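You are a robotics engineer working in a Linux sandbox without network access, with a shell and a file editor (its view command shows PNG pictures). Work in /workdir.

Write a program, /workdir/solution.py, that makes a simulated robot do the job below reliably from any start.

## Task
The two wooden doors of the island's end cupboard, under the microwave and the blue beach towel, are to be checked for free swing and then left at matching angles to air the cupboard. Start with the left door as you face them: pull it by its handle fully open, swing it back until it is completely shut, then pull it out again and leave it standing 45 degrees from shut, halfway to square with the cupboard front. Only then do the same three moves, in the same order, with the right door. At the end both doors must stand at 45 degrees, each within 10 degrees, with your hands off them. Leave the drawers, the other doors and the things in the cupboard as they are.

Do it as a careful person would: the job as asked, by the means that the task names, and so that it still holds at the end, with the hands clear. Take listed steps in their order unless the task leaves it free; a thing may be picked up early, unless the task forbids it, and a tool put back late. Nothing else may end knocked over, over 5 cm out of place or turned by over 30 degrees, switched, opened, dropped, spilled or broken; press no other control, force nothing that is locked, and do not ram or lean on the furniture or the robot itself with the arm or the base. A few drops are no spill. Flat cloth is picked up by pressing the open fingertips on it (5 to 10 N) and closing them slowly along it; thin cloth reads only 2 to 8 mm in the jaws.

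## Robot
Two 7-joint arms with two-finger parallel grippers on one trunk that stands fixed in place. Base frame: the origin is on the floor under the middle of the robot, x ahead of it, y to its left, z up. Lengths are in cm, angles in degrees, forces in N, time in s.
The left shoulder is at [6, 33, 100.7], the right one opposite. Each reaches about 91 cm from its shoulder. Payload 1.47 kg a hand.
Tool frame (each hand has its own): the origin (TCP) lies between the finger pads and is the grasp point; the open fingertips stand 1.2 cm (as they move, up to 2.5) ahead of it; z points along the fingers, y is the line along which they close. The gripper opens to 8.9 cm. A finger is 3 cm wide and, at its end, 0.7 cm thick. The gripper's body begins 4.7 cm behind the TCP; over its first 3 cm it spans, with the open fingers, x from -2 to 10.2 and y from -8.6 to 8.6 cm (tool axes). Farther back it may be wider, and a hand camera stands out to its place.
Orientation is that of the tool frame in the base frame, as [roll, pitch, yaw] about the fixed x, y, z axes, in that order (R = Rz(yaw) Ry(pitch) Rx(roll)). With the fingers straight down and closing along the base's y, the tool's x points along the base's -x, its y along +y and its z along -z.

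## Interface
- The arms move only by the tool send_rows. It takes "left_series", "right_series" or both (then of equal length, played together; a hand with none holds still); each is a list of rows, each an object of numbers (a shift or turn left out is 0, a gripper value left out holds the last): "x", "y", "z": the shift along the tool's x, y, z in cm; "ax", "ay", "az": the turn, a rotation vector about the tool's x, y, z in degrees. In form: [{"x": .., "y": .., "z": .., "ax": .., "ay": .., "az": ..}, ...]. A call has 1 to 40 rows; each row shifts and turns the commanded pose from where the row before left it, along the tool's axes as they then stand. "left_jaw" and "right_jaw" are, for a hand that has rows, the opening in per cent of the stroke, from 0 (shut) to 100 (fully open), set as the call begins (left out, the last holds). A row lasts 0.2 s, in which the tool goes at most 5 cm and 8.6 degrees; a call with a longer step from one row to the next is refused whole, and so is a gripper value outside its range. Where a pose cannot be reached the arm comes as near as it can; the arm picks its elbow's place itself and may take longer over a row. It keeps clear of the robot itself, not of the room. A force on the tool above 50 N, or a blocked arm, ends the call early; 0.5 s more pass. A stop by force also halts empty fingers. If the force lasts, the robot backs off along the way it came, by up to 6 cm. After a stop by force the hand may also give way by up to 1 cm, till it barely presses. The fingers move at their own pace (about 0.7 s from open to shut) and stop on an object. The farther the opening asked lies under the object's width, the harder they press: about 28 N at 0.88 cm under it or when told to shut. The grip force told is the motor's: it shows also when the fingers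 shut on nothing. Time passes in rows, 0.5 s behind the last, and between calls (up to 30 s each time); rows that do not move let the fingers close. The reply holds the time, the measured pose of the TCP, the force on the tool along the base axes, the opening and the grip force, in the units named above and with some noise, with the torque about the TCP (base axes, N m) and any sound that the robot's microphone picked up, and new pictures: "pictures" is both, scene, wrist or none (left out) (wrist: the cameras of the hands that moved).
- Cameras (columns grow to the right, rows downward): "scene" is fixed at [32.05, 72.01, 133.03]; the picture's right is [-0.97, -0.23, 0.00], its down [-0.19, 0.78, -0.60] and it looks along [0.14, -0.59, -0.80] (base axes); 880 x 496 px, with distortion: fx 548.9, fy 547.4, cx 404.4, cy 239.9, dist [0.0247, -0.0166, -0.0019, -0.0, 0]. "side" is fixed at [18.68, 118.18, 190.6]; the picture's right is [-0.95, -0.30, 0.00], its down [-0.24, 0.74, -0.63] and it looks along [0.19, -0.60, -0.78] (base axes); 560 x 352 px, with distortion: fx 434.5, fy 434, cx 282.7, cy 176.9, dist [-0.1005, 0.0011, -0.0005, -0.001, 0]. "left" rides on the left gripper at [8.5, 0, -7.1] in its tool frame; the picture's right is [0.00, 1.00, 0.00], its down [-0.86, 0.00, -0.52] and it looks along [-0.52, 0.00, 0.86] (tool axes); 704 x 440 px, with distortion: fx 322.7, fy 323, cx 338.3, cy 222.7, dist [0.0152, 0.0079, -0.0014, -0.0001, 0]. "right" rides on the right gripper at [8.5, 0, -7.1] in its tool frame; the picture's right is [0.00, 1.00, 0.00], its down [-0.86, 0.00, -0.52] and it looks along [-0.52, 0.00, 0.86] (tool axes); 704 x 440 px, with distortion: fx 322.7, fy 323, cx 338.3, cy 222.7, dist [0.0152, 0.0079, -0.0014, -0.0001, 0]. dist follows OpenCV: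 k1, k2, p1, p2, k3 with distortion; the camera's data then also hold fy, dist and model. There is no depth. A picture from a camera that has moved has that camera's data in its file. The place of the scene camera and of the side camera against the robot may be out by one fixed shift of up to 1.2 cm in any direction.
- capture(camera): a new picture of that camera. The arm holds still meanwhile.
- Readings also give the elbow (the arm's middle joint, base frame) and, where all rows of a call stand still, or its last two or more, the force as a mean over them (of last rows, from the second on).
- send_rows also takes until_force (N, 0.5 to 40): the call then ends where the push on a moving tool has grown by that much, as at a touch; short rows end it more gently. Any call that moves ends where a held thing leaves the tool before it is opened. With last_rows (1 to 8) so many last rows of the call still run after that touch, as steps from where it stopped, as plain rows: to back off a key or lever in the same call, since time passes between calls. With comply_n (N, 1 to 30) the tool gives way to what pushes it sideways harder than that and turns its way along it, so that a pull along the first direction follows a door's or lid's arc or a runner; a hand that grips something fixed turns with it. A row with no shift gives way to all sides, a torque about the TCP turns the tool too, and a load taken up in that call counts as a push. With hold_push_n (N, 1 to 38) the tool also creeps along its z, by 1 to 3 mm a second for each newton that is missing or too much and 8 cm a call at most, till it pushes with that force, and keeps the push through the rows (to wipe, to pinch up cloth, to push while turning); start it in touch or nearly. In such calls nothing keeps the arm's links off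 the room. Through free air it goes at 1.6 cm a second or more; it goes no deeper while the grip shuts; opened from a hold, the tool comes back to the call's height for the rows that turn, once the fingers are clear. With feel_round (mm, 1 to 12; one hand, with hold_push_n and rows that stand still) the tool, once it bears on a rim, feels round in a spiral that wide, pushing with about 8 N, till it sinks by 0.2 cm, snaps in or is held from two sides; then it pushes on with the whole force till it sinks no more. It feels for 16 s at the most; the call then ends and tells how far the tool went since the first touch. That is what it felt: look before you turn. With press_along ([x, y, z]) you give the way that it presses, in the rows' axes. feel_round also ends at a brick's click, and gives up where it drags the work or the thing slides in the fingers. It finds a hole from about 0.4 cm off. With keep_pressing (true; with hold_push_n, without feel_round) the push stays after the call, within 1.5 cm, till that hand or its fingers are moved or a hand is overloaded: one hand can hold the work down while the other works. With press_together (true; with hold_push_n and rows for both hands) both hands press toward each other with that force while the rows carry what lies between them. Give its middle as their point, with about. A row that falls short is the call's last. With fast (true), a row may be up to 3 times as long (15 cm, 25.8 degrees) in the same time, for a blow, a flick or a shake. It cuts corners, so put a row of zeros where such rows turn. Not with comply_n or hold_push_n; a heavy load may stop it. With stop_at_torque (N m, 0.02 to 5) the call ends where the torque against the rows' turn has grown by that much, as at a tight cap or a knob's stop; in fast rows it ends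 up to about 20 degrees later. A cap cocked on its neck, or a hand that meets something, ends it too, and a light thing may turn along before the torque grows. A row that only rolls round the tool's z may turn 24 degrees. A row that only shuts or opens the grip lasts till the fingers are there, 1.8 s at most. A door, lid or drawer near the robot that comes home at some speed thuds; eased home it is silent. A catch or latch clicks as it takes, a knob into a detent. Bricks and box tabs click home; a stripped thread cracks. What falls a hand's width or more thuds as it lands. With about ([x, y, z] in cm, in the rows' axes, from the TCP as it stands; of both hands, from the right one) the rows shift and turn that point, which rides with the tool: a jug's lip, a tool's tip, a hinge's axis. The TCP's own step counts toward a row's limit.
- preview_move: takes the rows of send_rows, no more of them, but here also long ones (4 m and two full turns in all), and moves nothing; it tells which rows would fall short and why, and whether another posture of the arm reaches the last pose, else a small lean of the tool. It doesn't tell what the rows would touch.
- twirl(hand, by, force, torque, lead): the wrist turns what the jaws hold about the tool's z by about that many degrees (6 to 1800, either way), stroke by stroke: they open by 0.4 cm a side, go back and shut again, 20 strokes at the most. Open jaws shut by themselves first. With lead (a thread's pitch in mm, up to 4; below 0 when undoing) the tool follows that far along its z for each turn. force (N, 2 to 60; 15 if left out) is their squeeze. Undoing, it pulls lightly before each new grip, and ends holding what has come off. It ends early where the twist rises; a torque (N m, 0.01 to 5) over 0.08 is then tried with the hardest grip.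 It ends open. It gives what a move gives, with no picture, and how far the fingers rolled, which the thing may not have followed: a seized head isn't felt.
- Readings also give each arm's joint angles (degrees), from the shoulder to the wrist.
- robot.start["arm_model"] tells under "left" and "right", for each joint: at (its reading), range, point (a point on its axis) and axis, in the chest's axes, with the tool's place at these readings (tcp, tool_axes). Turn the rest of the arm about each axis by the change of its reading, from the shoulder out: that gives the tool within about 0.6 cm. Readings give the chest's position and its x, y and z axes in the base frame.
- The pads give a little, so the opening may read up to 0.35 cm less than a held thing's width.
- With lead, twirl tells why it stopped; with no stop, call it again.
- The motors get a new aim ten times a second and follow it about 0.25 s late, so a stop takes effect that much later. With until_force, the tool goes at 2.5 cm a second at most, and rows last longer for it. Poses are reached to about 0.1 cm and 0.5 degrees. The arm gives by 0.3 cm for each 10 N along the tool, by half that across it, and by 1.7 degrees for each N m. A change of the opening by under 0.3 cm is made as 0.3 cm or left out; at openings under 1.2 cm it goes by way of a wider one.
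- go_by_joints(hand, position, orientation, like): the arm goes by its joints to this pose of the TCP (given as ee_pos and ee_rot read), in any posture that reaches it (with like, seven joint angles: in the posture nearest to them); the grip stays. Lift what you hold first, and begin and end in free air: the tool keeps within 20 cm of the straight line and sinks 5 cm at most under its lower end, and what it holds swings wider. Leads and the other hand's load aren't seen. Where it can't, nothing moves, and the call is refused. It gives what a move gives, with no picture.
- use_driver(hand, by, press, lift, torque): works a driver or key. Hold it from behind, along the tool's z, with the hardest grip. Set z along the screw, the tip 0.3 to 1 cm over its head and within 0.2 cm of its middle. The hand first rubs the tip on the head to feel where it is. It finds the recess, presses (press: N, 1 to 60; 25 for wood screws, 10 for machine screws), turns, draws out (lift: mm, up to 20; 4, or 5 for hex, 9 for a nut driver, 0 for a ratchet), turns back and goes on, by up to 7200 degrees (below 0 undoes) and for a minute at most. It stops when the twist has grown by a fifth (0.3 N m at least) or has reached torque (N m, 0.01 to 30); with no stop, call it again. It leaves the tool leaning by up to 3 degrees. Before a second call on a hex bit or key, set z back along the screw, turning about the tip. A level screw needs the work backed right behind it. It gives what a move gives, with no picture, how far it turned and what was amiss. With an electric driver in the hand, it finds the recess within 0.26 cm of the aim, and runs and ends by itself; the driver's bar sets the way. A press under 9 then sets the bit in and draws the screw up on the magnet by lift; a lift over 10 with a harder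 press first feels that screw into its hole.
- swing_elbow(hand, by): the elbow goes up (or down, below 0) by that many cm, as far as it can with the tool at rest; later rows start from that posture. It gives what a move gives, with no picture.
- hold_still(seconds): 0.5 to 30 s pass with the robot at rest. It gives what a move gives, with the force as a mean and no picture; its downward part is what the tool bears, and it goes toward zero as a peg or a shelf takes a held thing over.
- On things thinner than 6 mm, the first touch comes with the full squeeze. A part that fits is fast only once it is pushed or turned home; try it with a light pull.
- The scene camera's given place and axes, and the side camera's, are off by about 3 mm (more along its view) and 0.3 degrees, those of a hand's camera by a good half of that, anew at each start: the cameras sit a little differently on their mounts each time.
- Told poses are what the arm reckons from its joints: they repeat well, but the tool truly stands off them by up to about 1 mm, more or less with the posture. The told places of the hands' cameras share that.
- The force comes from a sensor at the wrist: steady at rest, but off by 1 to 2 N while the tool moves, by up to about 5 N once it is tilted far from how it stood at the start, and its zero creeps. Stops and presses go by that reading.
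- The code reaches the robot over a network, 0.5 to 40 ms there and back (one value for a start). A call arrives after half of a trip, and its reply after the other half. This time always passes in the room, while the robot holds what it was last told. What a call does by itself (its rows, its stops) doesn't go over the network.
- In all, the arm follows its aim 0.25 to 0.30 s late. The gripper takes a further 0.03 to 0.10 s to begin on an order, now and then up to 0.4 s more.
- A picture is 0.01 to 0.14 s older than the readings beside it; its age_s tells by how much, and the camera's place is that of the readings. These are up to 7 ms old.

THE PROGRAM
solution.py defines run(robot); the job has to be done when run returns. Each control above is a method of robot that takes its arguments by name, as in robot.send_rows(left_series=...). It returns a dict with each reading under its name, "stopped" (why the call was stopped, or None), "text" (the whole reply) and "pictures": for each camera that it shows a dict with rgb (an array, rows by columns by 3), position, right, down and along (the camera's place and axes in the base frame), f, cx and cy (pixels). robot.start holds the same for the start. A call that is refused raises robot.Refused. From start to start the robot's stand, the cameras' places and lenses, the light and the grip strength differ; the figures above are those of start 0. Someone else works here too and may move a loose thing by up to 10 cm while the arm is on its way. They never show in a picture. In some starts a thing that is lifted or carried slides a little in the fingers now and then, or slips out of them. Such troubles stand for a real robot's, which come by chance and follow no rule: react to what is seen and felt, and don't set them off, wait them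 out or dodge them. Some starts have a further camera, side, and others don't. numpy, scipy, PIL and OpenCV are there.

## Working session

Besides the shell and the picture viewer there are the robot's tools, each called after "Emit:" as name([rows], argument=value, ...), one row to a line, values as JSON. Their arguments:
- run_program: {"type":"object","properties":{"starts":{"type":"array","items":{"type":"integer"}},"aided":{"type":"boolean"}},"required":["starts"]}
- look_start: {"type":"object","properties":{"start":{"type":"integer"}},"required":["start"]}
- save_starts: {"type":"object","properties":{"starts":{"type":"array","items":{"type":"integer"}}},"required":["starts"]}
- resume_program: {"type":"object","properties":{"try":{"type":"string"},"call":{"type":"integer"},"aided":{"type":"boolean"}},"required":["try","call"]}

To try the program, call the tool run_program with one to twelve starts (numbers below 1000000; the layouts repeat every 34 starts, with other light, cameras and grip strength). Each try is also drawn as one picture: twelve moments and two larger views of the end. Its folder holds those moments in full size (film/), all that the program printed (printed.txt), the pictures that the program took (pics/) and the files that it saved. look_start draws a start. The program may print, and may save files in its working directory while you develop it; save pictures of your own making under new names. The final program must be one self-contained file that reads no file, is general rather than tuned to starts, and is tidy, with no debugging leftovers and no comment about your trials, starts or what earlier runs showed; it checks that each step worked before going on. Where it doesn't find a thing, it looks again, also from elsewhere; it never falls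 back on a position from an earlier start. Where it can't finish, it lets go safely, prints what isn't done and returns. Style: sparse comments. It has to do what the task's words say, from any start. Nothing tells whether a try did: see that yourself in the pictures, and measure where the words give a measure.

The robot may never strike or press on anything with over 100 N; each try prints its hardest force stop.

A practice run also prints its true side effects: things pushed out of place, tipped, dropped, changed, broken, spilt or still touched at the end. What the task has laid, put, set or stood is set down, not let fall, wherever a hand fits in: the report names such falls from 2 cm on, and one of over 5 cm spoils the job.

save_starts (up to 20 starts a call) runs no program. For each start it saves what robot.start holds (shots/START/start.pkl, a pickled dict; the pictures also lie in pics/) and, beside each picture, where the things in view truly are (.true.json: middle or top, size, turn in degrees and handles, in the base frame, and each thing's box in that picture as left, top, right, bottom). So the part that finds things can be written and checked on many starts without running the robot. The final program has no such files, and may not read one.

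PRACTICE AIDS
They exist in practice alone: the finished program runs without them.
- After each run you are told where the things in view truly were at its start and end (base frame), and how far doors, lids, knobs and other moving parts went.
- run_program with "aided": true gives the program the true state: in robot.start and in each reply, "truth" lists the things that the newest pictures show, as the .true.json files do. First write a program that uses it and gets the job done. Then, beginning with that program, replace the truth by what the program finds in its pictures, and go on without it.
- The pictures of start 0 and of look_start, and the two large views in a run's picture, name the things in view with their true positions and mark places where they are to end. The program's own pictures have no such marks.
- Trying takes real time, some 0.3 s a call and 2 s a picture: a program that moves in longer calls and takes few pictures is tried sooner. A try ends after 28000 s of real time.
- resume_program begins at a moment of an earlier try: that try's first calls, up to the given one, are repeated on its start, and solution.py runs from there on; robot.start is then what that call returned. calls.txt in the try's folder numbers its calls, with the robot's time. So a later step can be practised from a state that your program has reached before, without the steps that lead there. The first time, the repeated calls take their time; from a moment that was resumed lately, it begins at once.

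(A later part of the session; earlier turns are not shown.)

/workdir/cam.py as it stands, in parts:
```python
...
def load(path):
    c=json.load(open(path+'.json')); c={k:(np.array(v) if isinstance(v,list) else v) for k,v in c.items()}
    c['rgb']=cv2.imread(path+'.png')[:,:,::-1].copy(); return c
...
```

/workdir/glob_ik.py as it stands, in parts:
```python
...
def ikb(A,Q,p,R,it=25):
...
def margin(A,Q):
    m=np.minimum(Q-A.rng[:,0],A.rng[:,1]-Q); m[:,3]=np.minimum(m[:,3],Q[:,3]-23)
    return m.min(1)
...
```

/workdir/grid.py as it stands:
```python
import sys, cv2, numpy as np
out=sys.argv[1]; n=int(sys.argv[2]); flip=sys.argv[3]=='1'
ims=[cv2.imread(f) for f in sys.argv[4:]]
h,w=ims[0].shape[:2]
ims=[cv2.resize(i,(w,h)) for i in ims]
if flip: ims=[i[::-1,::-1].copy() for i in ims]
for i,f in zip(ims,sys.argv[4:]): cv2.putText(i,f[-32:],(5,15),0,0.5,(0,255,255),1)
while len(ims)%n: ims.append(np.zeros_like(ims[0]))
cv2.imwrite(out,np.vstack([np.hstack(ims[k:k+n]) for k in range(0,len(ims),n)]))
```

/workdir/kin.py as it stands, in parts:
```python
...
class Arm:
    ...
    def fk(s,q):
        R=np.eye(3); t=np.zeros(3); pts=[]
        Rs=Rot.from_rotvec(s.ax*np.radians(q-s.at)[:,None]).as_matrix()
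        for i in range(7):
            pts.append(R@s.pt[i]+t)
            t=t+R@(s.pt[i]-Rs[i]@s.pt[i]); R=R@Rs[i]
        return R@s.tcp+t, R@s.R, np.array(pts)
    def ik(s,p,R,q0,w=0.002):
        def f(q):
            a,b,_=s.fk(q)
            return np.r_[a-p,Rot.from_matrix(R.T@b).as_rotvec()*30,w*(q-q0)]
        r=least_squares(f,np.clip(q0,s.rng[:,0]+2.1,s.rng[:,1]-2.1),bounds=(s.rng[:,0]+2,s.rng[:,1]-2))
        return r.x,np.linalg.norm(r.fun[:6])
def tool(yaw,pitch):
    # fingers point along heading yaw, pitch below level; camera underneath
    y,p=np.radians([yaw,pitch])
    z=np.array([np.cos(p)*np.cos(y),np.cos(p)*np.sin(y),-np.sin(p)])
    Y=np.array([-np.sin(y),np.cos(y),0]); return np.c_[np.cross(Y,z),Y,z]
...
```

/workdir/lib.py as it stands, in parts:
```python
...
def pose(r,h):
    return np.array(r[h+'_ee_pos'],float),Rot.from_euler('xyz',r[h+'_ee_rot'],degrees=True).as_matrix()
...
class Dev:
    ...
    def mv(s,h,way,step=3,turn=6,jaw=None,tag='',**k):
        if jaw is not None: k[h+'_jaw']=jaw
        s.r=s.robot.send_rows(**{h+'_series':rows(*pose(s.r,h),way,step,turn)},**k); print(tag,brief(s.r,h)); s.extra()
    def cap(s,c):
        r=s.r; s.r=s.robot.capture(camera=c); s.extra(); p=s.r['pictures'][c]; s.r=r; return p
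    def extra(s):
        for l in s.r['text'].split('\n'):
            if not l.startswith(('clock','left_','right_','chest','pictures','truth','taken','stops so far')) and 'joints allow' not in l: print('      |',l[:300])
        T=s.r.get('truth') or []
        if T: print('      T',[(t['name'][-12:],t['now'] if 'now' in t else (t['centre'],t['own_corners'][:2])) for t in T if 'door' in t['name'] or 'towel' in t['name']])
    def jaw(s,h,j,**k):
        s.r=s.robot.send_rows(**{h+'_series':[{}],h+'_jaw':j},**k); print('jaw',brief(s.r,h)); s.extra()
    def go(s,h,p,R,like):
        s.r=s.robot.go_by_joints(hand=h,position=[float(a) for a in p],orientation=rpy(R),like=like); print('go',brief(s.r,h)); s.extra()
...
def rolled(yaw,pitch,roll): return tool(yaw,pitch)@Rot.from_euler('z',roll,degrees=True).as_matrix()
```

View /workdir/view/a.png

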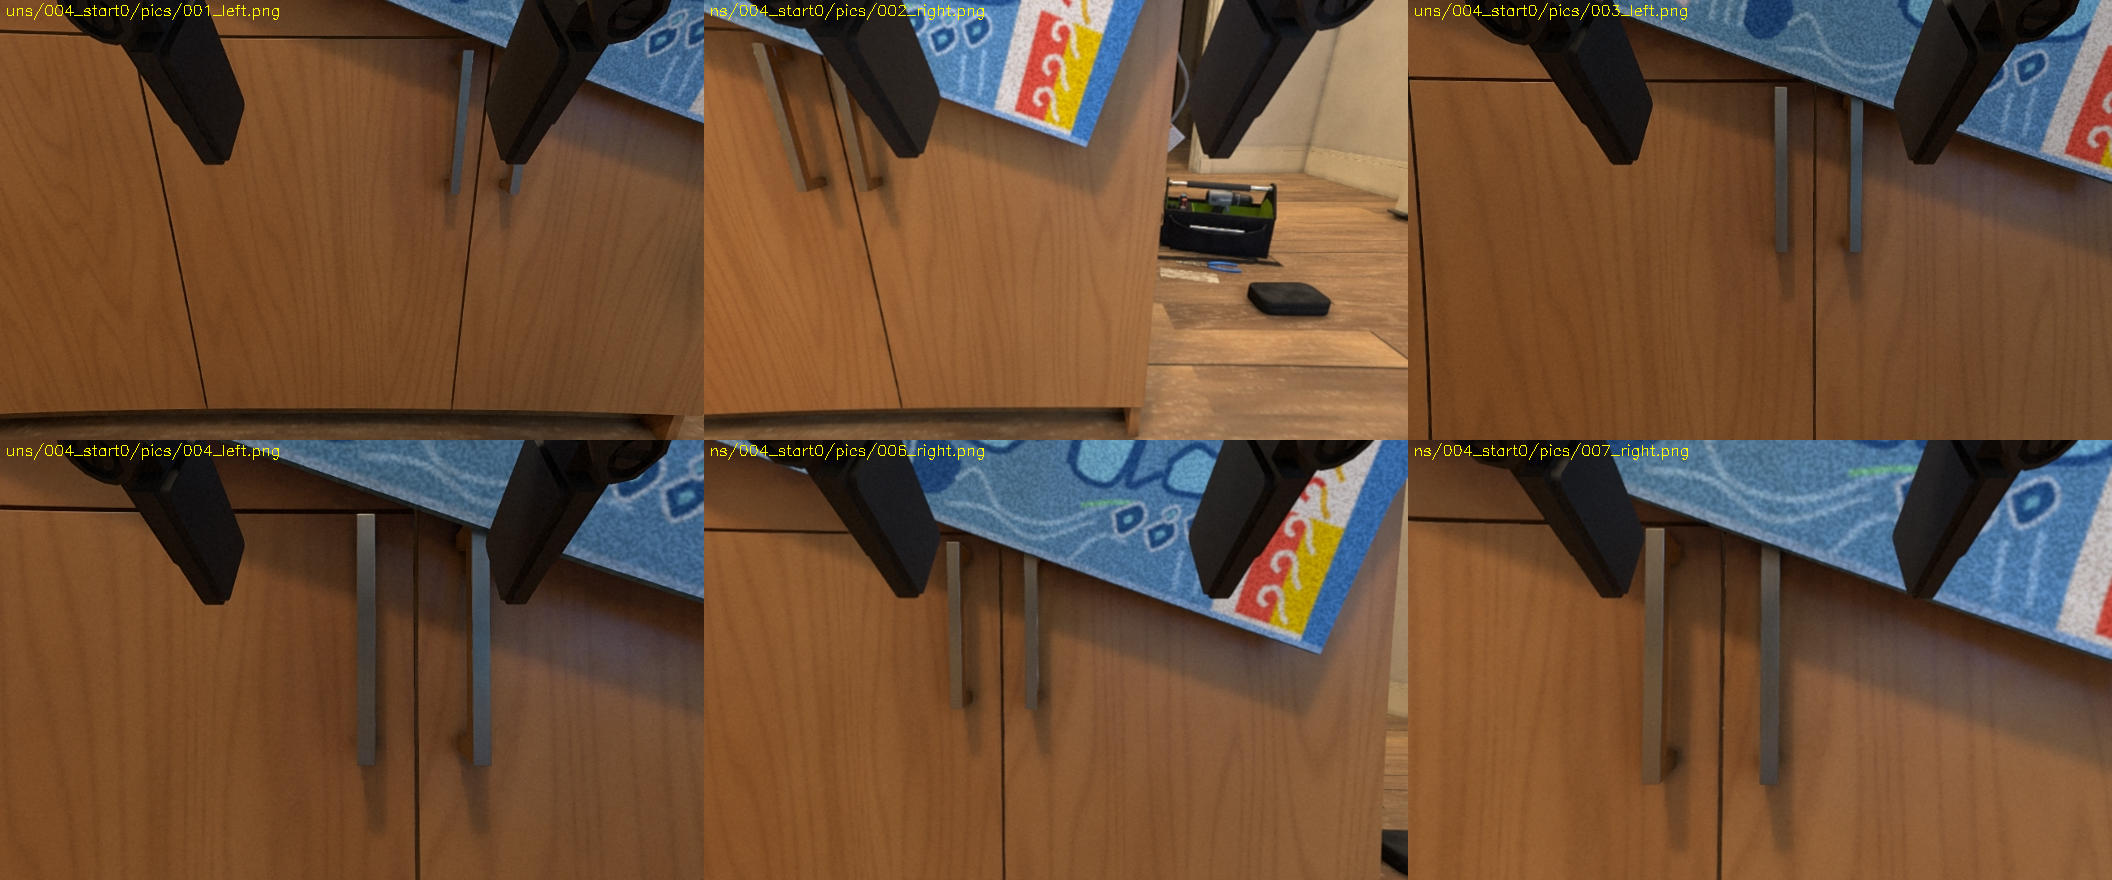

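```bash
cd /workdir && cat > trans.py <<'E'
from kin import *
import sys
np.set_printoptions(precision=0,suppress=True,linewidth=170)
def pts(A,q):
    p,R,P=A.fk(q)
    G=[p+R@np.array(v) for v in ([0,5,2],[0,-5,2],[10.2,0,-6],[0,8.6,-6],[0,-8.6,-6])]
    L=[P[3],P[4],P[5],P[6],(P[6]+p)/2]
    return np.array(G),np.array(L)
seen=set()
for st in range(34):
    S=pickle.load(open(f'shots/{st}/start.pkl','rb'))
    for side,s in (('left',1),('right',-1)):
        key=(side,)+tuple(np.round(S[side+'_ee_pos']))
        if key in seen: continue
        seen.add(key)
        A=Arm(side,S); q=np.array(S[side+'_joint angles']); p=np.array(S[side+'_ee_pos']); R=Rot.from_euler('xyz',S[side+'_ee_rot'],degrees=True).as_matrix()
        q0=q.copy()
        tgt=np.array([min(p[0],40),s*np.clip(s*p[1],22,45),p[2]])
        for a in np.linspace(0,1,6)[1:]: q,e=A.ik(p+(tgt-p)*a,R,q)
        like=np.array([-30,50,25,130,130,35,-15.])
        q1,e1=A.ik(np.array([45,s*(20 if s>0 else 18),70.]),tool(-s*15,40),like)
        X=[];Xh=[];Y=[];Z=[]
        for a in np.linspace(0,1,25):
            G,L=pts(A,q+(q1-q)*a)
            X.append(max(G[:,0].max(),L[:,0].max()+6)); Y.append(min((s*G[:,1]).min(),(s*L[:,1]).min()-6)); Z.append(G[:,2].min())
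            Xh.append(max([g[0] for g in G if g[2]>90]+[l[0]+6 for l in L if l[2]>86]))
        print(st,side,p,np.round(S[side+'_ee_rot']),q0,'->',q,q1,'%.1f x %.0f xhigh %.0f y %.0f z %.0f'%(e+e1,max(X),max(Xh),min(Y),min(Z)))
E
python trans.py; python - <<'E'
import pickle
S=pickle.load(open('/workdir/shots/0/start.pkl','rb')); print(S['arm_model']['left']['range'],S['arm_model']['right']['range']); print(S.keys()); print({k:v for k,v in S['pictures']['left'].items() if k!='rgb'})
E
```

```text
0 left [42. 21. 72.] [-180.    0.  180.] [ -16.   20.   30.  146.  -32.   19. -137.] -> [ -19.   18.   30.  150.  -32.   17. -138.] [118.  83. -56. 152. 173.  47.  96.] 0.0 x 48 xhigh 46 y -2 z 52
0 right [ 56. -18.  75.] [-180.    0. -180.] [ -19.   37.   38.  114.  -35.   40. -140.] -> [ -35.   13.   49.  151.  -26.   22. -143.] [116.  77. -57. 149. 173.  43.  91.] 0.0 x 48 xhigh 46 y -2 z 52
1 left [58. 30. 75.] [ 180.    0. -180.] [ -46.   45.   52.  114.  -50.   47. -144.] -> [ -73.   22.   69.  152.  -49.   28. -140.] [118.  83. -56. 152. 173.  47.  97.] 0.0 x 48 xhigh 46 y -3 z 50
1 right [ 55. -16.  74.] [180.   0. 180.] [ -16.   36.   36.  116.  -33.   38. -138.] -> [ -32.   13.   45.  151.  -26.   21. -143.] [117.  77. -57. 149. 173.  43.  91.] 0.0 x 48 xhigh 46 y -2 z 52
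2 left [56. 35. 77.] [180.   0. 180.] [ 44.  35. -48. 119.  39.  43. 152.] -> [ 83.  11. -81. 155.  26.  26. 158.] [118.  82. -56. 152. 173.  47.  96.] 0.0 x 48 xhigh 46 y -1 z 66
2 right [ 44. -15.  71.] [-180.    0. -180.] [  -0.   24.   22.  138.  -26.   21. -136.] -> [  -9.   17.   22.  151.  -25.   15. -143.] [116.  77. -57. 149. 173.  43.  91.] 0.0 x 48 xhigh 46 y -2 z 54
3 left [33. 21. 82.] [ 180.   -0. -180.] [  64.  -22.  -44.  162.  -26.   37. -137.] -> [  62.  -24.  -45.  162.  -27.   38. -138.] [118.  83. -56. 152. 173.  47.  97.] 0.0 x 48 xhigh 39 y -1 z 61
3 right [ 44. -13.  76.] [180.   0. 180.] [  -2.   18.   28.  136.  -17.   29. -140.] -> [ -12.    6.   29.  152.   -7.   23. -157.] [116.  77. -57. 149. 173.  43.  91.] 0.0 x 48 xhigh 46 y -2 z 54
4 left [58. 27. 81.] [-180.    0.  180.] [ -17.   25.   25.  115.  -15.   43. -163.] -> [ -11.   -6.   22.  154.    4.   32. -173.] [118.  83. -56. 152. 173.  47.  97.] 0.0 x 48 xhigh 46 y -2 z 55
4 right [ 51. -20.  72.] [-180.    0.  180.] [ -17.   31.   31.  128.  -32.   29. -141.] -> [ -21.   17.   33.  150.  -32.   18. -139.] [117.  77. -57. 149. 173.  43.  91.] 0.0 x 48 xhigh 46 y -2 z 53
5 left [36. 60. 74.] [-180.   -0. -180.] [-34.  15.  -8. 143.   5.  22. 134.] -> [-20.   4.  -2. 159.   1.  16. 158.] [118.  83. -56. 152. 173.  47.  96.] 0.0 x 48 xhigh 42 y -2 z 57
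5 right [ 46. -24.  72.] [ 180.    0. -180.] [ -32.   27.   40.  138.  -41.   27. -138.] -> [ -36.   19.   43.  150.  -41.   20. -135.] [116.  77. -57. 149. 173.  43.  91.] 0.0 x 48 xhigh 46 y -2 z 52
6 left [58. 28. 75.] [-180.    0. -180.] [ -34.   38.   42.  114.  -39.   42. -148.] -> [ -55.   12.   59.  154.  -27.   22. -151.] [118.  83. -56. 152. 173.  47.  96.] 0.0 x 48 xhigh 46 y -2 z 51
6 right [46. -8. 75.] [-180.    0.  180.] [   9.   25.   22.  128.  -18.   30. -134.] -> [  -7.    9.   23.  152.  -10.   20. -155.] [116.  77. -57. 149. 173.  43.  91.] 0.0 x 48 xhigh 46 y -2 z 55
7 left [35. 17. 79.] [ 180.    0. -180.] [  57.   -6.  -30.  157.   -7.   28. -147.] -> [  51.  -11.  -33.  161.  -12.   29. -151.] [118.  83. -56. 152. 173.  47.  96.] 0.0 x 48 xhigh 41 y -1 z 60
7 right [ 36. -16.  80.] [-180.    0. -180.] [  33.   -4.   -3.  154.   -0.   30. -150.] -> [  28.   -9.   -8.  159.   -3.   30. -158.] [116.  77. -57. 149. 173.  43.  91.] 0.0 x 48 xhigh 42 y -1 z 59
8 left [45. 23. 74.] [-180.    0.  180.] [ -38.   25.   47.  141.  -41.   28. -136.] -> [ -42.   18.   52.  150.  -39.   23. -135.] [118.  83. -56. 152. 173.  47.  96.] 0.0 x 48 xhigh 46 y -2 z 51
8 right [ 50. -22.  79.] [-180.    0.  180.] [ -40.   23.   54.  130.  -30.   39. -144.] -> [ -49.   -4.   67.  152.    7.   30. -168.] [116.  77. -57. 149. 173.  43.  91.] 0.0 x 48 xhigh 46 y -2 z 52
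9 left [32. 23. 77.] [ 180.    0. -180.] [  54.  -12.  -38.  168.  -20.   22. -146.] -> [  54.  -12.  -38.  168.  -20.   22. -146.] [118.  83. -56. 152. 173.  47.  96.] 0.0 x 48 xhigh 38 y -1 z 61
9 right [ 55. -14.  81.] [-180.    0. -180.] [ -13.   28.   36.  115.  -23.   44. -143.] -> [ -22.   -5.   41.  152.    6.   32. -166.] [117.  77. -57. 149. 173.  43.  91.] 0.0 x 48 xhigh 46 y -2 z 54
10 left [53. 23. 74.] [-180.    0. -180.] [ -35.   35.   47.  124.  -42.   38. -138.] -> [ -48.   18.   58.  151.  -38.   24. -136.] [118.  82. -56. 152. 173.  47.  96.] 0.0 x 48 xhigh 46 y -2 z 51
10 right [ 51. -18.  80.] [-180.    0. -180.] [ -36.   27.   56.  126.  -34.   43. -137.] -> [ -81.   15.   96.  151.  -27.   34. -142.] [117.  77. -57. 149. 173.  43.  91.] 0.0 x 48 xhigh 46 y -2 z 50
11 left [45. 26. 71.] [-180.    0.  180.] [ -28.   24.   33.  142.  -39.   21. -141.] -> [ -29.   19.   34.  151.  -40.   16. -139.] [118.  83. -56. 152. 173.  47.  96.] 0.0 x 48 xhigh 46 y -2 z 52
11 right [ 42. -18.  74.] [-180.    0. -180.] [ -17.   18.   35.  144.  -26.   23. -139.] -> [ -23.   13.   37.  151.  -23.   20. -145.] [117.  77. -57. 149. 173.  43.  91.] 0.0 x 48 xhigh 46 y -2 z 53
12 left [31. 64. 75.] [180.   0. 180.] [-48.  14.  -4. 144.   2.  23. 127.] -> [-33.  -4.   8. 168.   2.  16. 153.] [118.  83. -56. 152. 173.  47.  96.] 0.0 x 48 xhigh 37 y -2 z 57
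12 right [ 49. -14.  72.] [180.   0. 180.] [  -1.   29.   23.  128.  -24.   27. -139.] -> [ -11.   15.   24.  151.  -23.   16. -145.] [116.  77. -57. 149. 173.  43.  91.] 0.0 x 48 xhigh 46 y -2 z 54
13 left [59. 25. 77.] [180.   0. 180.] [ -29.   37.   42.  111.  -34.   45. -148.] -> [ -48.    3.   61.  154.   -6.   25. -162.] [118.  83. -56. 152. 173.  47.  97.] 0.0 x 48 xhigh 46 y -2 z 52
13 right [ 44. -15.  73.] [180.   0. 180.] [   0.   21.   23.  138.  -21.   23. -139.] -> [  -9.   13.   24.  151.  -18.   17. -149.] [117.  77. -57. 149. 173.  43.  91.] 0.0 x 48 xhigh 46 y -2 z 54
14 left [36. 60. 71.] [-180.    0.  180.] [-36.  21.  -5. 142.   6.  16. 133.] -> [-17.  13.  -4. 158.   5.   9. 154.] [118.  83. -56. 152. 173.  47.  96.] 0.0 x 48 xhigh 36 y -2 z 57
14 right [ 56. -20.  79.] [-180.    0. -180.] [ -38.   40.   57.  116.  -45.   50. -135.] -> [ -74.   23.   87.  149.  -42.   37. -132.] [116.  77. -57. 149. 173.  43.  91.] 0.0 x 48 xhigh 46 y -2 z 50
15 left [33. 21. 80.] [180.   0. 180.] [  64.  -18.  -44.  162.  -24.   34. -139.] -> [  62.  -20.  -45.  163.  -26.   34. -140.] [118.  82. -56. 152. 173.  47.  96.] 0.0 x 48 xhigh 39 y -1 z 61
15 right [ 44. -13.  71.] [-180.    0. -180.] [   7.   26.   18.  135.  -22.   21. -136.] -> [  -4.   18.   17.  151.  -22.   13. -146.] [116.  77. -57. 149. 173.  43.  91.] 0.0 x 48 xhigh 40 y -2 z 54
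16 left [54. 32. 74.] [-180.    0.  180.] [ -51.   39.   52.  124.  -50.   41. -145.] -> [ -72.   21.   65.  152.  -48.   26. -144.] [118.  83. -56. 152. 173.  47.  96.] 0.0 x 48 xhigh 46 y -3 z 51
16 right [ 52. -12.  75.] [180.   0. 180.] [  -3.   30.   28.  120.  -24.   35. -139.] -> [ -17.    8.   33.  152.  -13.   21. -153.] [117.  77. -57. 149. 173.  43.  91.] 0.0 x 48 xhigh 46 y -2 z 54
17 left [60. 29. 82.] [-180.    0. -180.] [ -35.   32.   44.  110.  -29.   50. -156.] -> [  13.   -8.   -6.  154.   -2.   34. -172.] [118.  83. -56. 152. 173.  47.  96.] 0.0 x 48 xhigh 46 y -2 z 57
17 right [ 51. -16.  71.] [ 180.    0. -180.] [ -11.   34.   29.  124.  -33.   30. -137.] -> [ -19.   19.   31.  150.  -34.   17. -137.] [116.  77. -57. 149. 173.  43.  91.] 0.0 x 48 xhigh 46 y -2 z 53
18 left [53. 27. 79.] [-180.    0.  180.] [ -53.   36.   62.  125.  -46.   46. -141.] -> [ -87.   25.   90.  152.  -44.   37. -138.] [118.  82. -56. 152. 173.  47.  96.] 0.0 x 48 xhigh 46 y -3 z 50
18 right [ 44. -13.  73.] [ 180.   -0. -180.] [   4.   23.   22.  135.  -20.   25. -137.] -> [  -8.   13.   23.  152.  -16.   17. -150.] [117.  77. -57. 149. 173.  43.  91.] 0.0 x 48 xhigh 46 y -2 z 54
19 left [58. 31. 82.] [ 180.    0. -180.] [ -35.   27.   40.  115.  -24.   46. -162.] -> [-109.   23.  109.  153.  -35.   40. -151.] [118.  83. -56. 152. 173.  47.  97.] 0.0 x 48 xhigh 46 y -3 z 49
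19 right [ 43. -18.  72.] [180.   0. 180.] [ -13.   22.   31.  142.  -31.   22. -135.] -> [ -19.   17.   32.  150.  -30.   17. -140.] [116.  77. -57. 149. 173.  43.  91.] 0.0 x 48 xhigh 46 y -2 z 53
20 left [57. 35. 77.] [-180.    0. -180.] [ 44.  36. -48. 118.  39.  44. 152.] -> [ 86.  12. -83. 154.  28.  27. 157.] [118.  83. -56. 152. 173.  47.  96.] 0.0 x 48 xhigh 46 y -1 z 66
21 left [36. 60. 75.] [-180.    0. -180.] [-33.  14.  -8. 144.   5.  23. 134.] -> [-20.   3.  -2. 159.   0.  17. 158.] [118.  82. -56. 152. 173.  47.  96.] 0.0 x 48 xhigh 42 y -2 z 57
21 right [ 50. -21.  73.] [-180.    0.  180.] [ -24.   30.   38.  129.  -36.   32. -139.] -> [ -31.   16.   43.  150.  -32.   21. -138.] [117.  77. -57. 149. 173.  43.  91.] 0.0 x 48 xhigh 46 y -2 z 52
22 left [60. 23. 82.] [180.   0. 180.] [ -23.   32.   37.  107.  -25.   49. -153.] -> [ -27.   -8.   44.  152.   10.   34. -171.] [118.  83. -56. 152. 173.  47.  96.] 0.0 x 48 xhigh 46 y -2 z 53
22 right [ 62. -15.  79.] [180.   0. 180.] [ -13.   42.   37.   97.  -31.   51. -143.] -> [ -31.   -0.   49.  152.    1.   28. -163.] [116.  77. -57. 149. 173.  43.  91.] 0.0 x 48 xhigh 46 y -2 z 53
23 left [59. 25. 79.] [-180.    0.  180.] [ -26.   32.   37.  111.  -27.   45. -153.] -> [ -33.   -4.   47.  153.    6.   29. -171.] [118.  83. -56. 152. 173.  47.  96.] 0.0 x 48 xhigh 46 y -2 z 53
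23 right [ 60. -22.  79.] [180.   0. 180.] [ -30.   41.   47.  107.  -39.   50. -144.] -> [ -73.   14.   87.  151.  -29.   31. -141.] [117.  77. -57. 149. 173.  43.  91.] 0.0 x 48 xhigh 46 y -2 z 50
24 left [42. 21. 74.] [-180.    0. -180.] [ -15.   14.   31.  148.  -21.   21. -145.] -> [ -18.   12.   32.  152.  -19.   19. -148.] [118.  82. -56. 152. 173.  47.  96.] 0.0 x 48 xhigh 46 y -2 z 53
24 right [ 49. -22.  75.] [ 180.    0. -180.] [ -34.   29.   46.  131.  -39.   34. -138.] -> [ -43.   16.   55.  151.  -33.   24. -138.] [117.  77. -57. 149. 173.  43.  91.] 0.0 x 48 xhigh 46 y -2 z 52
25 left [33. 62. 72.] [ 180.    0. -180.] [-48.  20.   1. 143.  -1.  18. 134.] -> [-28.   9.   4. 163.  -4.   9. 159.] [118.  83. -56. 152. 173.  47.  96.] 0.0 x 48 xhigh 39 y -2 z 57
25 right [ 53. -19.  76.] [180.  -0. 180.] [ -23.   31.   40.  123.  -33.   37. -140.] -> [ -37.   11.   51.  152.  -22.   23. -146.] [117.  77. -57. 149. 173.  43.  91.] 0.0 x 48 xhigh 46 y -2 z 52
26 left [34. 19. 81.] [-180.   -0.  180.] [  59.  -15.  -35.  159.  -15.   34. -142.] -> [  55.  -18.  -37.  161.  -19.   35. -145.] [118.  83. -56. 152. 173.  47.  96.] 0.0 x 48 xhigh 40 y -1 z 60
26 right [ 43. -17.  72.] [-180.    0.  180.] [  -2.   22.   22.  141.  -25.   20. -138.] -> [  -9.   17.   22.  151.  -24.   15. -144.] [116.  77. -57. 149. 173.  43.  91.] 0.0 x 48 xhigh 46 y -2 z 54
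27 left [58. 32. 78.] [-180.    0.  180.] [ -48.   41.   54.  114.  -45.   49. -149.] -> [ -93.   22.   89.  153.  -42.   34. -147.] [118.  83. -56. 152. 173.  47.  96.] 0.0 x 48 xhigh 46 y -3 z 50
27 right [ 54. -22.  75.] [-180.    0. -180.] [ -32.   37.   45.  121.  -42.   39. -139.] -> [ -45.   17.   57.  151.  -36.   24. -136.] [116.  77. -57. 149. 173.  43.  91.] 0.0 x 48 xhigh 46 y -2 z 51
28 left [34. 19. 80.] [180.   0. 180.] [  55.  -11.  -32.  161.  -12.   30. -146.] -> [  52.  -14.  -33.  163.  -15.   30. -148.] [118.  83. -56. 152. 173.  47.  96.] 0.0 x 48 xhigh 40 y -1 z 60
28 right [ 55. -16.  76.] [-180.   -0. -180.] [ -14.   35.   35.  115.  -30.   40. -140.] -> [ -31.    9.   46.  152.  -16.   23. -150.] [116.  77. -57. 149. 173.  43.  91.] 0.0 x 48 xhigh 46 y -2 z 53
29 left [34. 20. 80.] [ 180.    0. -180.] [  55.  -13.  -32.  161.  -14.   31. -145.] -> [  52.  -15.  -34.  163.  -17.   31. -147.] [118.  82. -56. 152. 173.  47.  96.] 0.0 x 48 xhigh 40 y -1 z 60
29 right [ 58. -17.  80.] [180.  -0. 180.] [ -16.   33.   37.  108.  -27.   48. -145.] -> [ -27.   -4.   46.  152.    5.   31. -166.] [116.  77. -57. 149. 173.  43.  91.] 0.0 x 48 xhigh 46 y -2 z 54
30 left [46. 27. 73.] [-180.    0. -180.] [ -41.   24.   45.  141.  -39.   27. -143.] -> [ -47.   16.   49.  153.  -36.   21. -144.] [118.  83. -56. 152. 173.  47.  96.] 0.0 x 48 xhigh 46 y -2 z 52
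30 right [ 48. -22.  73.] [-180.    0. -180.] [ -25.   27.   37.  134.  -36.   28. -139.] -> [ -29.   17.   40.  150.  -34.   20. -137.] [116.  77. -57. 149. 173.  43.  91.] 0.0 x 48 xhigh 46 y -2 z 52
31 left [56. 36. 79.] [-180.    0.  180.] [ 44.  32. -50. 120.  35.  44. 153.] -> [ 99.  15. -99. 154.  29.  32. 154.] [118.  83. -56. 152. 173.  47.  96.] 0.0 x 48 xhigh 46 y -1 z 66
32 left [54. 23. 79.] [-180.    0.  180.] [ -42.   34.   56.  122.  -40.   45. -141.] -> [ -78.   18.   89.  151.  -34.   33. -139.] [118.  83. -56. 152. 173.  47.  96.] 0.0 x 48 xhigh 46 y -3 z 50
32 right [ 54. -21.  78.] [-180.    0.  180.] [ -38.   37.   54.  120.  -43.   45. -137.] -> [ -67.   18.   80.  150.  -35.   31. -136.] [116.  77. -57. 149. 173.  43.  91.] 0.0 x 48 xhigh 46 y -2 z 50
33 left [58. 33. 78.] [-180.    0. -180.] [ -49.   40.   54.  114.  -44.   48. -151.] -> [ -96.   21.   89.  153.  -40.   33. -151.] [118.  83. -56. 152. 173.  47.  96.] 0.0 x 48 xhigh 46 y -3 z 50
33 right [ 49. -21.  81.] [ 180.   -0. -180.] [ -40.   17.   55.  133.  -23.   40. -148.] -> [ -40.   -9.   60.  151.   13.   34. -172.] [116.  77. -57. 149. 173.  43.  91.] 0.0 x 48 xhigh 46 y -2 z 53
[[-175.0, 175.0], [-116.0, 118.0], [-175.0, 175.0], [-3.0, 181.0], [-175.0, 175.0], [-95.0, 178.0], [-175.0, 175.0]] [[-175.0, 175.0], [-116.0, 118.0], [-175.0, 175.0], [-3.0, 181.0], [-175.0, 175.0], [-95.0, 178.0], [-175.0, 175.0]]
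dict_keys(['stopped', 'text', 'clock', 'left_ee_pos', 'left_ee_rot', 'left_wrist_force', 'left_wrist_torque', 'left_finger_gap', 'left_finger_force', 'left_joint angles', 'left_elbow', 'right_ee_pos', 'right_ee_rot', 'right_wrist_force', 'right_wrist_torque', 'right_finger_gap', 'right_finger_force', 'right_joint angles', 'right_elbow', 'chest position', 'chest axes', 'pictures', 'arm_model'])
{'position': array([32.99, 20.67, 78.65]), 'right': array([-0.0011,  1.    ,  0.0016]), 'down': array([0.8562, 0.    , 0.5167]), 'along': array([ 0.5167,  0.0019, -0.8562]), 'f': 322.7, 'cx': 338.3, 'cy': 222.7, 'fy': 323.0, 'dist': array([ 0.0152,  0.0079, -0.0014, -0.0001,  0.    ]), 'model': 'radial', 'age_s': 0.025}
```

```bash
cd /workdir && cat > vp.py <<'E'
from glob_ik import *
A=Arm('left'); rng=np.random.default_rng(0)
like=np.array([-30,50,25,130,130,40,-15.])
for x in (46,52,58):
  for y in (15,25,35,45):
    for yaw in (-10,-25,-40):
        out=''
        for z,pitch in ((70,40),(64,30)):
            Q0=like+rng.normal(size=(150,7))*[30,15,30,15,30,20,20]
            Q,e,P=ikb(A,Q0,np.array([x,y,z]),tool(yaw,pitch)); m=margin(A,Q); ok=(e<.03)&(m>6)
            if ok.any():
                Q=Q[ok]; k=np.linalg.norm(Q-like,axis=1).argmin(); out+='%-42s'%Q[k]
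            else: out+='%-42s'%'-'
        print(x,y,yaw,out)
E
python vp.py
```

```text
46 15 -10 [ -14.   34.   37.  148. -156.   51.  -26.][-56.  90.  45. 145. 168.  76. -70.]      
46 15 -25 -                                         [-24.  55.  31. 144. 169.  65. -32.]      
46 15 -40 [-21.  33.  33. 143. 160.  35. -18.]      [-26.  53.  28. 140. 150.  53. -28.]      
46 25 -10 -                                         [-37.  55.  29. 149. 169.  71. -32.]      
46 25 -25 [-30.  29.  29. 150. 161.  40. -15.]      [-35.  50.  24. 146. 151.  60. -26.]      
46 25 -40 [-35.  31.  30. 146. 137.  35.  -8.]      [-37.  49.  22. 141. 130.  51. -19.]      
46 35 -10 [-37.  27.  23. 152. 161.  43. -11.]      [-43.  48.  19. 148. 152.  64. -22.]      
46 35 -25 [-41.  28.  23. 148. 137.  38.  -5.]      [-45.  47.  17. 143. 132.  55. -17.]      
46 35 -40 [-41.  29.  21. 144. 113.  38.   5.]      [-44.  47.  15. 137. 111.  51.  -8.]      
46 45 -10 [-47.  28.  17. 146. 139.  39.  -1.]      [-51.  46.  13. 141. 135.  58. -13.]      
46 45 -25 [-48.  29.  16. 142. 115.  39.   7.]      [-51.  47.  10. 136. 114.  54.  -5.]      
46 45 -40 [-44.  31.   9. 138.  93.  44.  15.]      [-48.  48.   6. 129.  95.  55.   3.]      
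52 15 -10 [ -19.   40.   38.  137. -157.   46.  -34.][-63. 101.  51. 135. 169.  66. -83.]      
52 15 -25 [-108.  -44.  136.  137.  166.   42.   40.][-21.  55.  30. 134. 169.  56. -29.]      
52 15 -40 [-18.  38.  31. 131. 156.  28. -14.]      [-23.  54.  28. 130. 148.  46. -22.]      
52 25 -10 [ -63.   60.   56.  142. -169.   45.  -63.][-49.  64.  39. 139. 169.  60. -44.]      
52 25 -25 [-27.  34.  27. 138. 160.  34. -13.]      [-32.  51.  25. 136. 152.  53. -22.]      
52 25 -40 [-32.  36.  30. 135. 134.  28.  -4.]      [-34.  52.  24. 131. 130.  45. -14.]      
52 35 -10 [-33.  31.  23. 140. 163.  36. -11.]      [-39.  49.  21. 138. 156.  57. -20.]      
52 35 -25 [-39.  33.  25. 137. 138.  32.  -2.]      [-42.  50.  20. 133. 135.  49. -13.]      
52 35 -40 [-38.  34.  23. 134. 111.  33.  11.]      [-41.  50.  17. 128. 112.  46.  -2.]      
52 45 -10 [-44.  33.  20. 135. 142.  33.  -0.]      [-47.  49.  16. 132. 140.  52. -10.]      
52 45 -25 [-45.  34.  18. 132. 115.  34.  11.]      [-48.  49.  14. 127. 117.  48.  -1.]      
52 45 -40 [-39.  35.   9. 129.  93.  42.  22.]      [-43.  51.   8. 121.  96.  52.   9.]      
58 15 -10 [ -22.   47.   39.  126. -156.   40.  -42.][   4.   51.   16.  124. -168.   56.  -15.]
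58 15 -25 [ 19.  37.  -1. 123. 169.  30.   6.]      [-17.  56.  28. 122. 169.  48. -25.]      
58 15 -40 [-16.  43.  30. 119. 150.  21.  -9.]      [-20.  57.  28. 118. 145.  39. -16.]      
58 25 -10 [-117.  -51.  133.  130.  165.   38.   49.]-                                         
58 25 -25 [-22.  39.  25. 125. 158.  27. -10.]      [-28.  54.  25. 125. 153.  46. -18.]      
58 25 -40 [-30.  42.  31. 123. 129.  22.   2.]      [-31.  55.  25. 120. 128.  39.  -7.]      
58 35 -10 [-29.  37.  21. 128. 164.  30. -10.]      [-34.  52.  22. 127. 159.  50. -17.]      
58 35 -25 [-36.  39.  26. 125. 137.  25.   1.]      [-38.  53.  21. 123. 135.  43.  -9.]      
58 35 -40 [-34.  39.  22. 123. 107.  29.  18.]      [-36.  53.  18. 118. 111.  43.   5.]      
58 45 -10 [-40.  39.  21. 123. 143.  26.   1.]      [-43.  52.  19. 122. 142.  45.  -8.]      
58 45 -25 [-41.  40.  20. 122. 114.  29.  17.]      [-43.  53.  16. 117. 118.  44.   4.]      
58 45 -40 [-34.  40.   9. 118.  91.  40.  29.]      [-39.  54.   9. 111.  96.  50.  16.]      
```

```bash
cd /workdir && cat > vp.py <<'E'
from glob_ik import *
from lib import rolled
A=Arm('left'); rng=np.random.default_rng(0)
like=np.array([-30,35,40,140,150,60,-110.])
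for sh in ((0,0),(0,-5),(-5,-5),(-5,-10)):
  for yaw in (-35,-45,-55):
        out=''
        h=np.array([np.cos(np.radians(yaw)),np.sin(np.radians(yaw)),0]); e=np.array([52.5,1.3,84.5])+[*sh,0]
        for p,R in ((e-14*h+[0,5,12],rolled(yaw,20,90)),(e-10*h,rolled(yaw,0,100)),(e+[-1,-1,9.5],rolled(yaw,0,90)),(e+[13.5,7,-4.5],rolled(yaw,20,90))):
            Q0=like+rng.normal(size=(150,7))*[30,15,30,15,30,20,20]
            Q,er,P=ikb(A,Q0,p,R); m=margin(A,Q); ok=(er<.03)&(m>6)
            if ok.any():
                Q=Q[ok]; k=np.linalg.norm(Q-like,axis=1).argmin(); out+='%-36s'%Q[k].round().astype(int)
            else: out+='%-36s'%'-'
        print(sh,yaw,out)
E
python vp.py; P=runs/009_start0/pics; python grid.py view/a.png 2 0 $P/048_left.png $P/049_left.png $P/051_left.png $P/053_left.png
```

```text
(0, 0) -35 [ 12 -37  19 166 152  25 -57]       [ -29   34   48  161  161   86 -125]-                                   [ -19   44   38  113  159   33 -105]
(0, 0) -45 [ -6 -36  22 168 124  44 -41]       [ -33   31   43  157  143   78 -116][-30  18  59 144 161  60 -96]       [-20  46  39 111 138  30 -91]       
(0, 0) -55 [-25 -27  25 162 106  61 -42]       [ -36   31   39  151  125   72 -107][-31  19  56 141 143  59 -87]       [-17  45  34 109 116  34 -74]       
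(0, -5) -35 [ 10 -31  28 160 167  23 -65]       [ -21   39   50  156  169   87 -129][ -67  -37  111  138 -166   56  -63][ -12   47   38  109  167   33 -111]
(0, -5) -45 [  2 -31  26 163 137  36 -48]       [ -27   35   47  153  151   77 -121][ -24   25   59  138  167   58 -105][-14  48  39 106 146  28 -97]       
(0, -5) -55 [-15 -26  28 160 116  53 -43]       [ -30   34   43  148  134   70 -112][-26  26  58 136 150  54 -95]       [-14  48  37 105 122  29 -79]       
(-5, -5) -35 [ 12 -45  39 167 169  18 -52]       [ -23   43   54  163  169   94 -135][  -2   11   49  147 -168   67 -103][   0   35   25  121  169   41 -100]
(-5, -5) -45 [ 17 -41  18 170 142  28 -48]       [ -27   34   49  161  154   83 -125][ -42   44   78  146  169   59 -127][ -18   43   41  118  151   34 -102]
(-5, -5) -55 [ -6 -39  23 170 117  51 -38]       [ -31   31   45  157  136   75 -115][-29  19  63 145 155  59 -95]       [-18  44  40 115 130  32 -88]       
(-5, -10) -35 [ -4 -50  64 160 168  19 -34]       [ -23   58   58  156  168   93 -148][   8   18   45  140 -163   67 -110]-                                   
(-5, -10) -45 [ 17 -33  26 163 157  26 -58]       [ -19   39   51  156  162   83 -128][ -38   81   80  138  169   56 -163][ -11   46   41  113  159   33 -108]
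(-5, -10) -55 [  3 -33  27 165 129  42 -43]       [ -25   36   48  153  145   73 -120][ -21   27   62  138  161   56 -104][-12  47  41 110 138  29 -93]       
```

View /workdir/view/a.png

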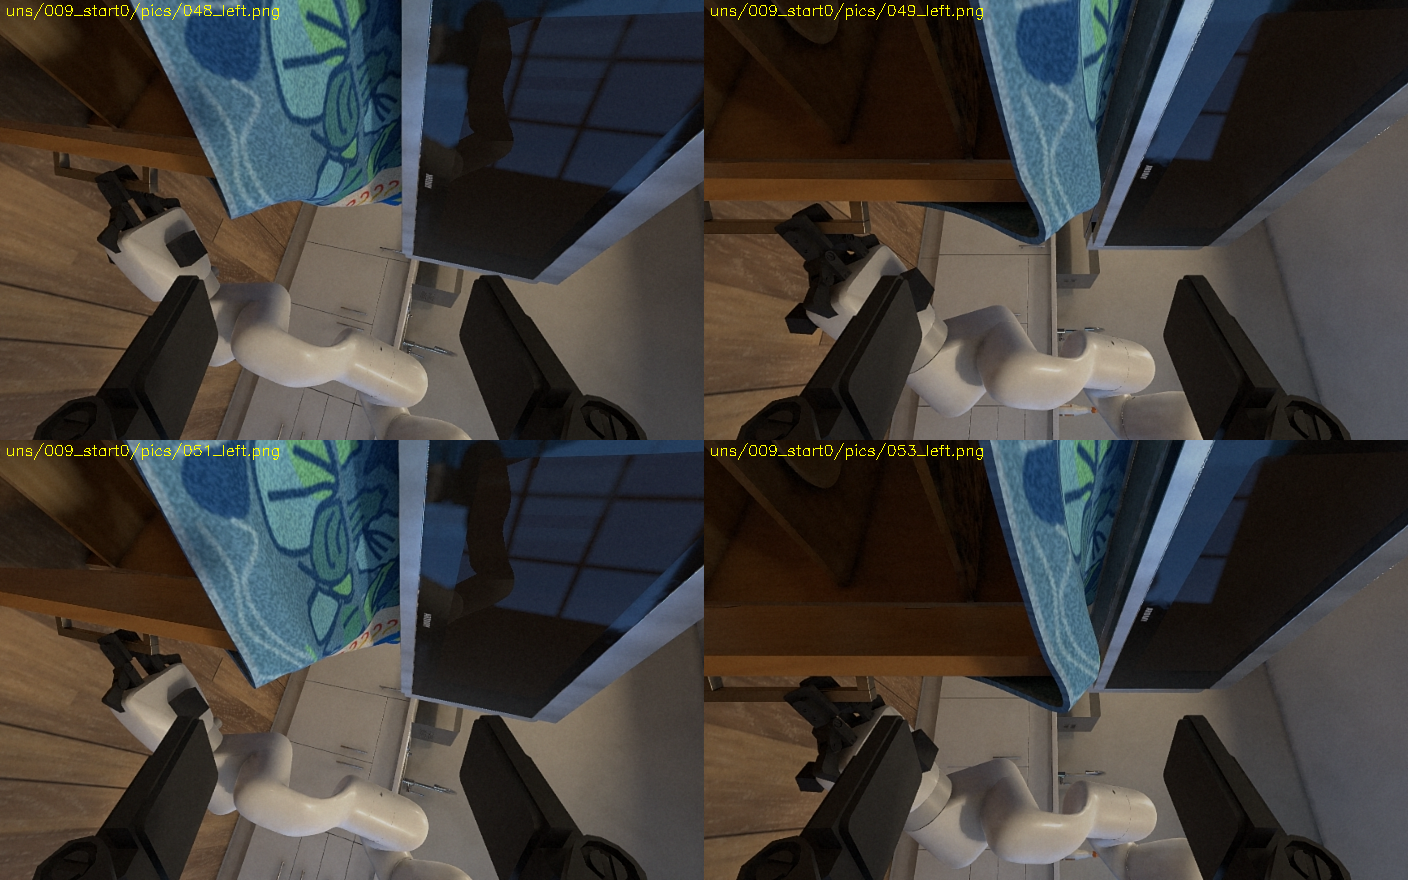

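```bash
cd /workdir && cp lib.py solution.py && cat >> solution.py <<'E'
def run(robot):
    d=Dev(robot); d.extra()
    for h,s in (('left',1),('right',-1)):
        p,R=pose(d.r,h)
        d.mv(h,[([min(p[0],42),p[1],p[2]],R),([40,s*42,74],R)],step=4)
    for h,s in (('left',1),('right',-1)):
        d.go(h,[46,s*42,68],tool(-s*30,35),[-47,38,13,138,108,46,5]); d.cap(h)
    d.mv('left',[((52,30,66),tool(-22,35))],pictures='wrist')
    d.mv('left',[((55,20,66),tool(-32,35))],pictures='wrist')
    d.mv('right',[((54,-22,66),tool(30,35))],pictures='wrist')
    d.jaw('left',0)
    d.cap('scene')
E
```

```text
(no output)
```

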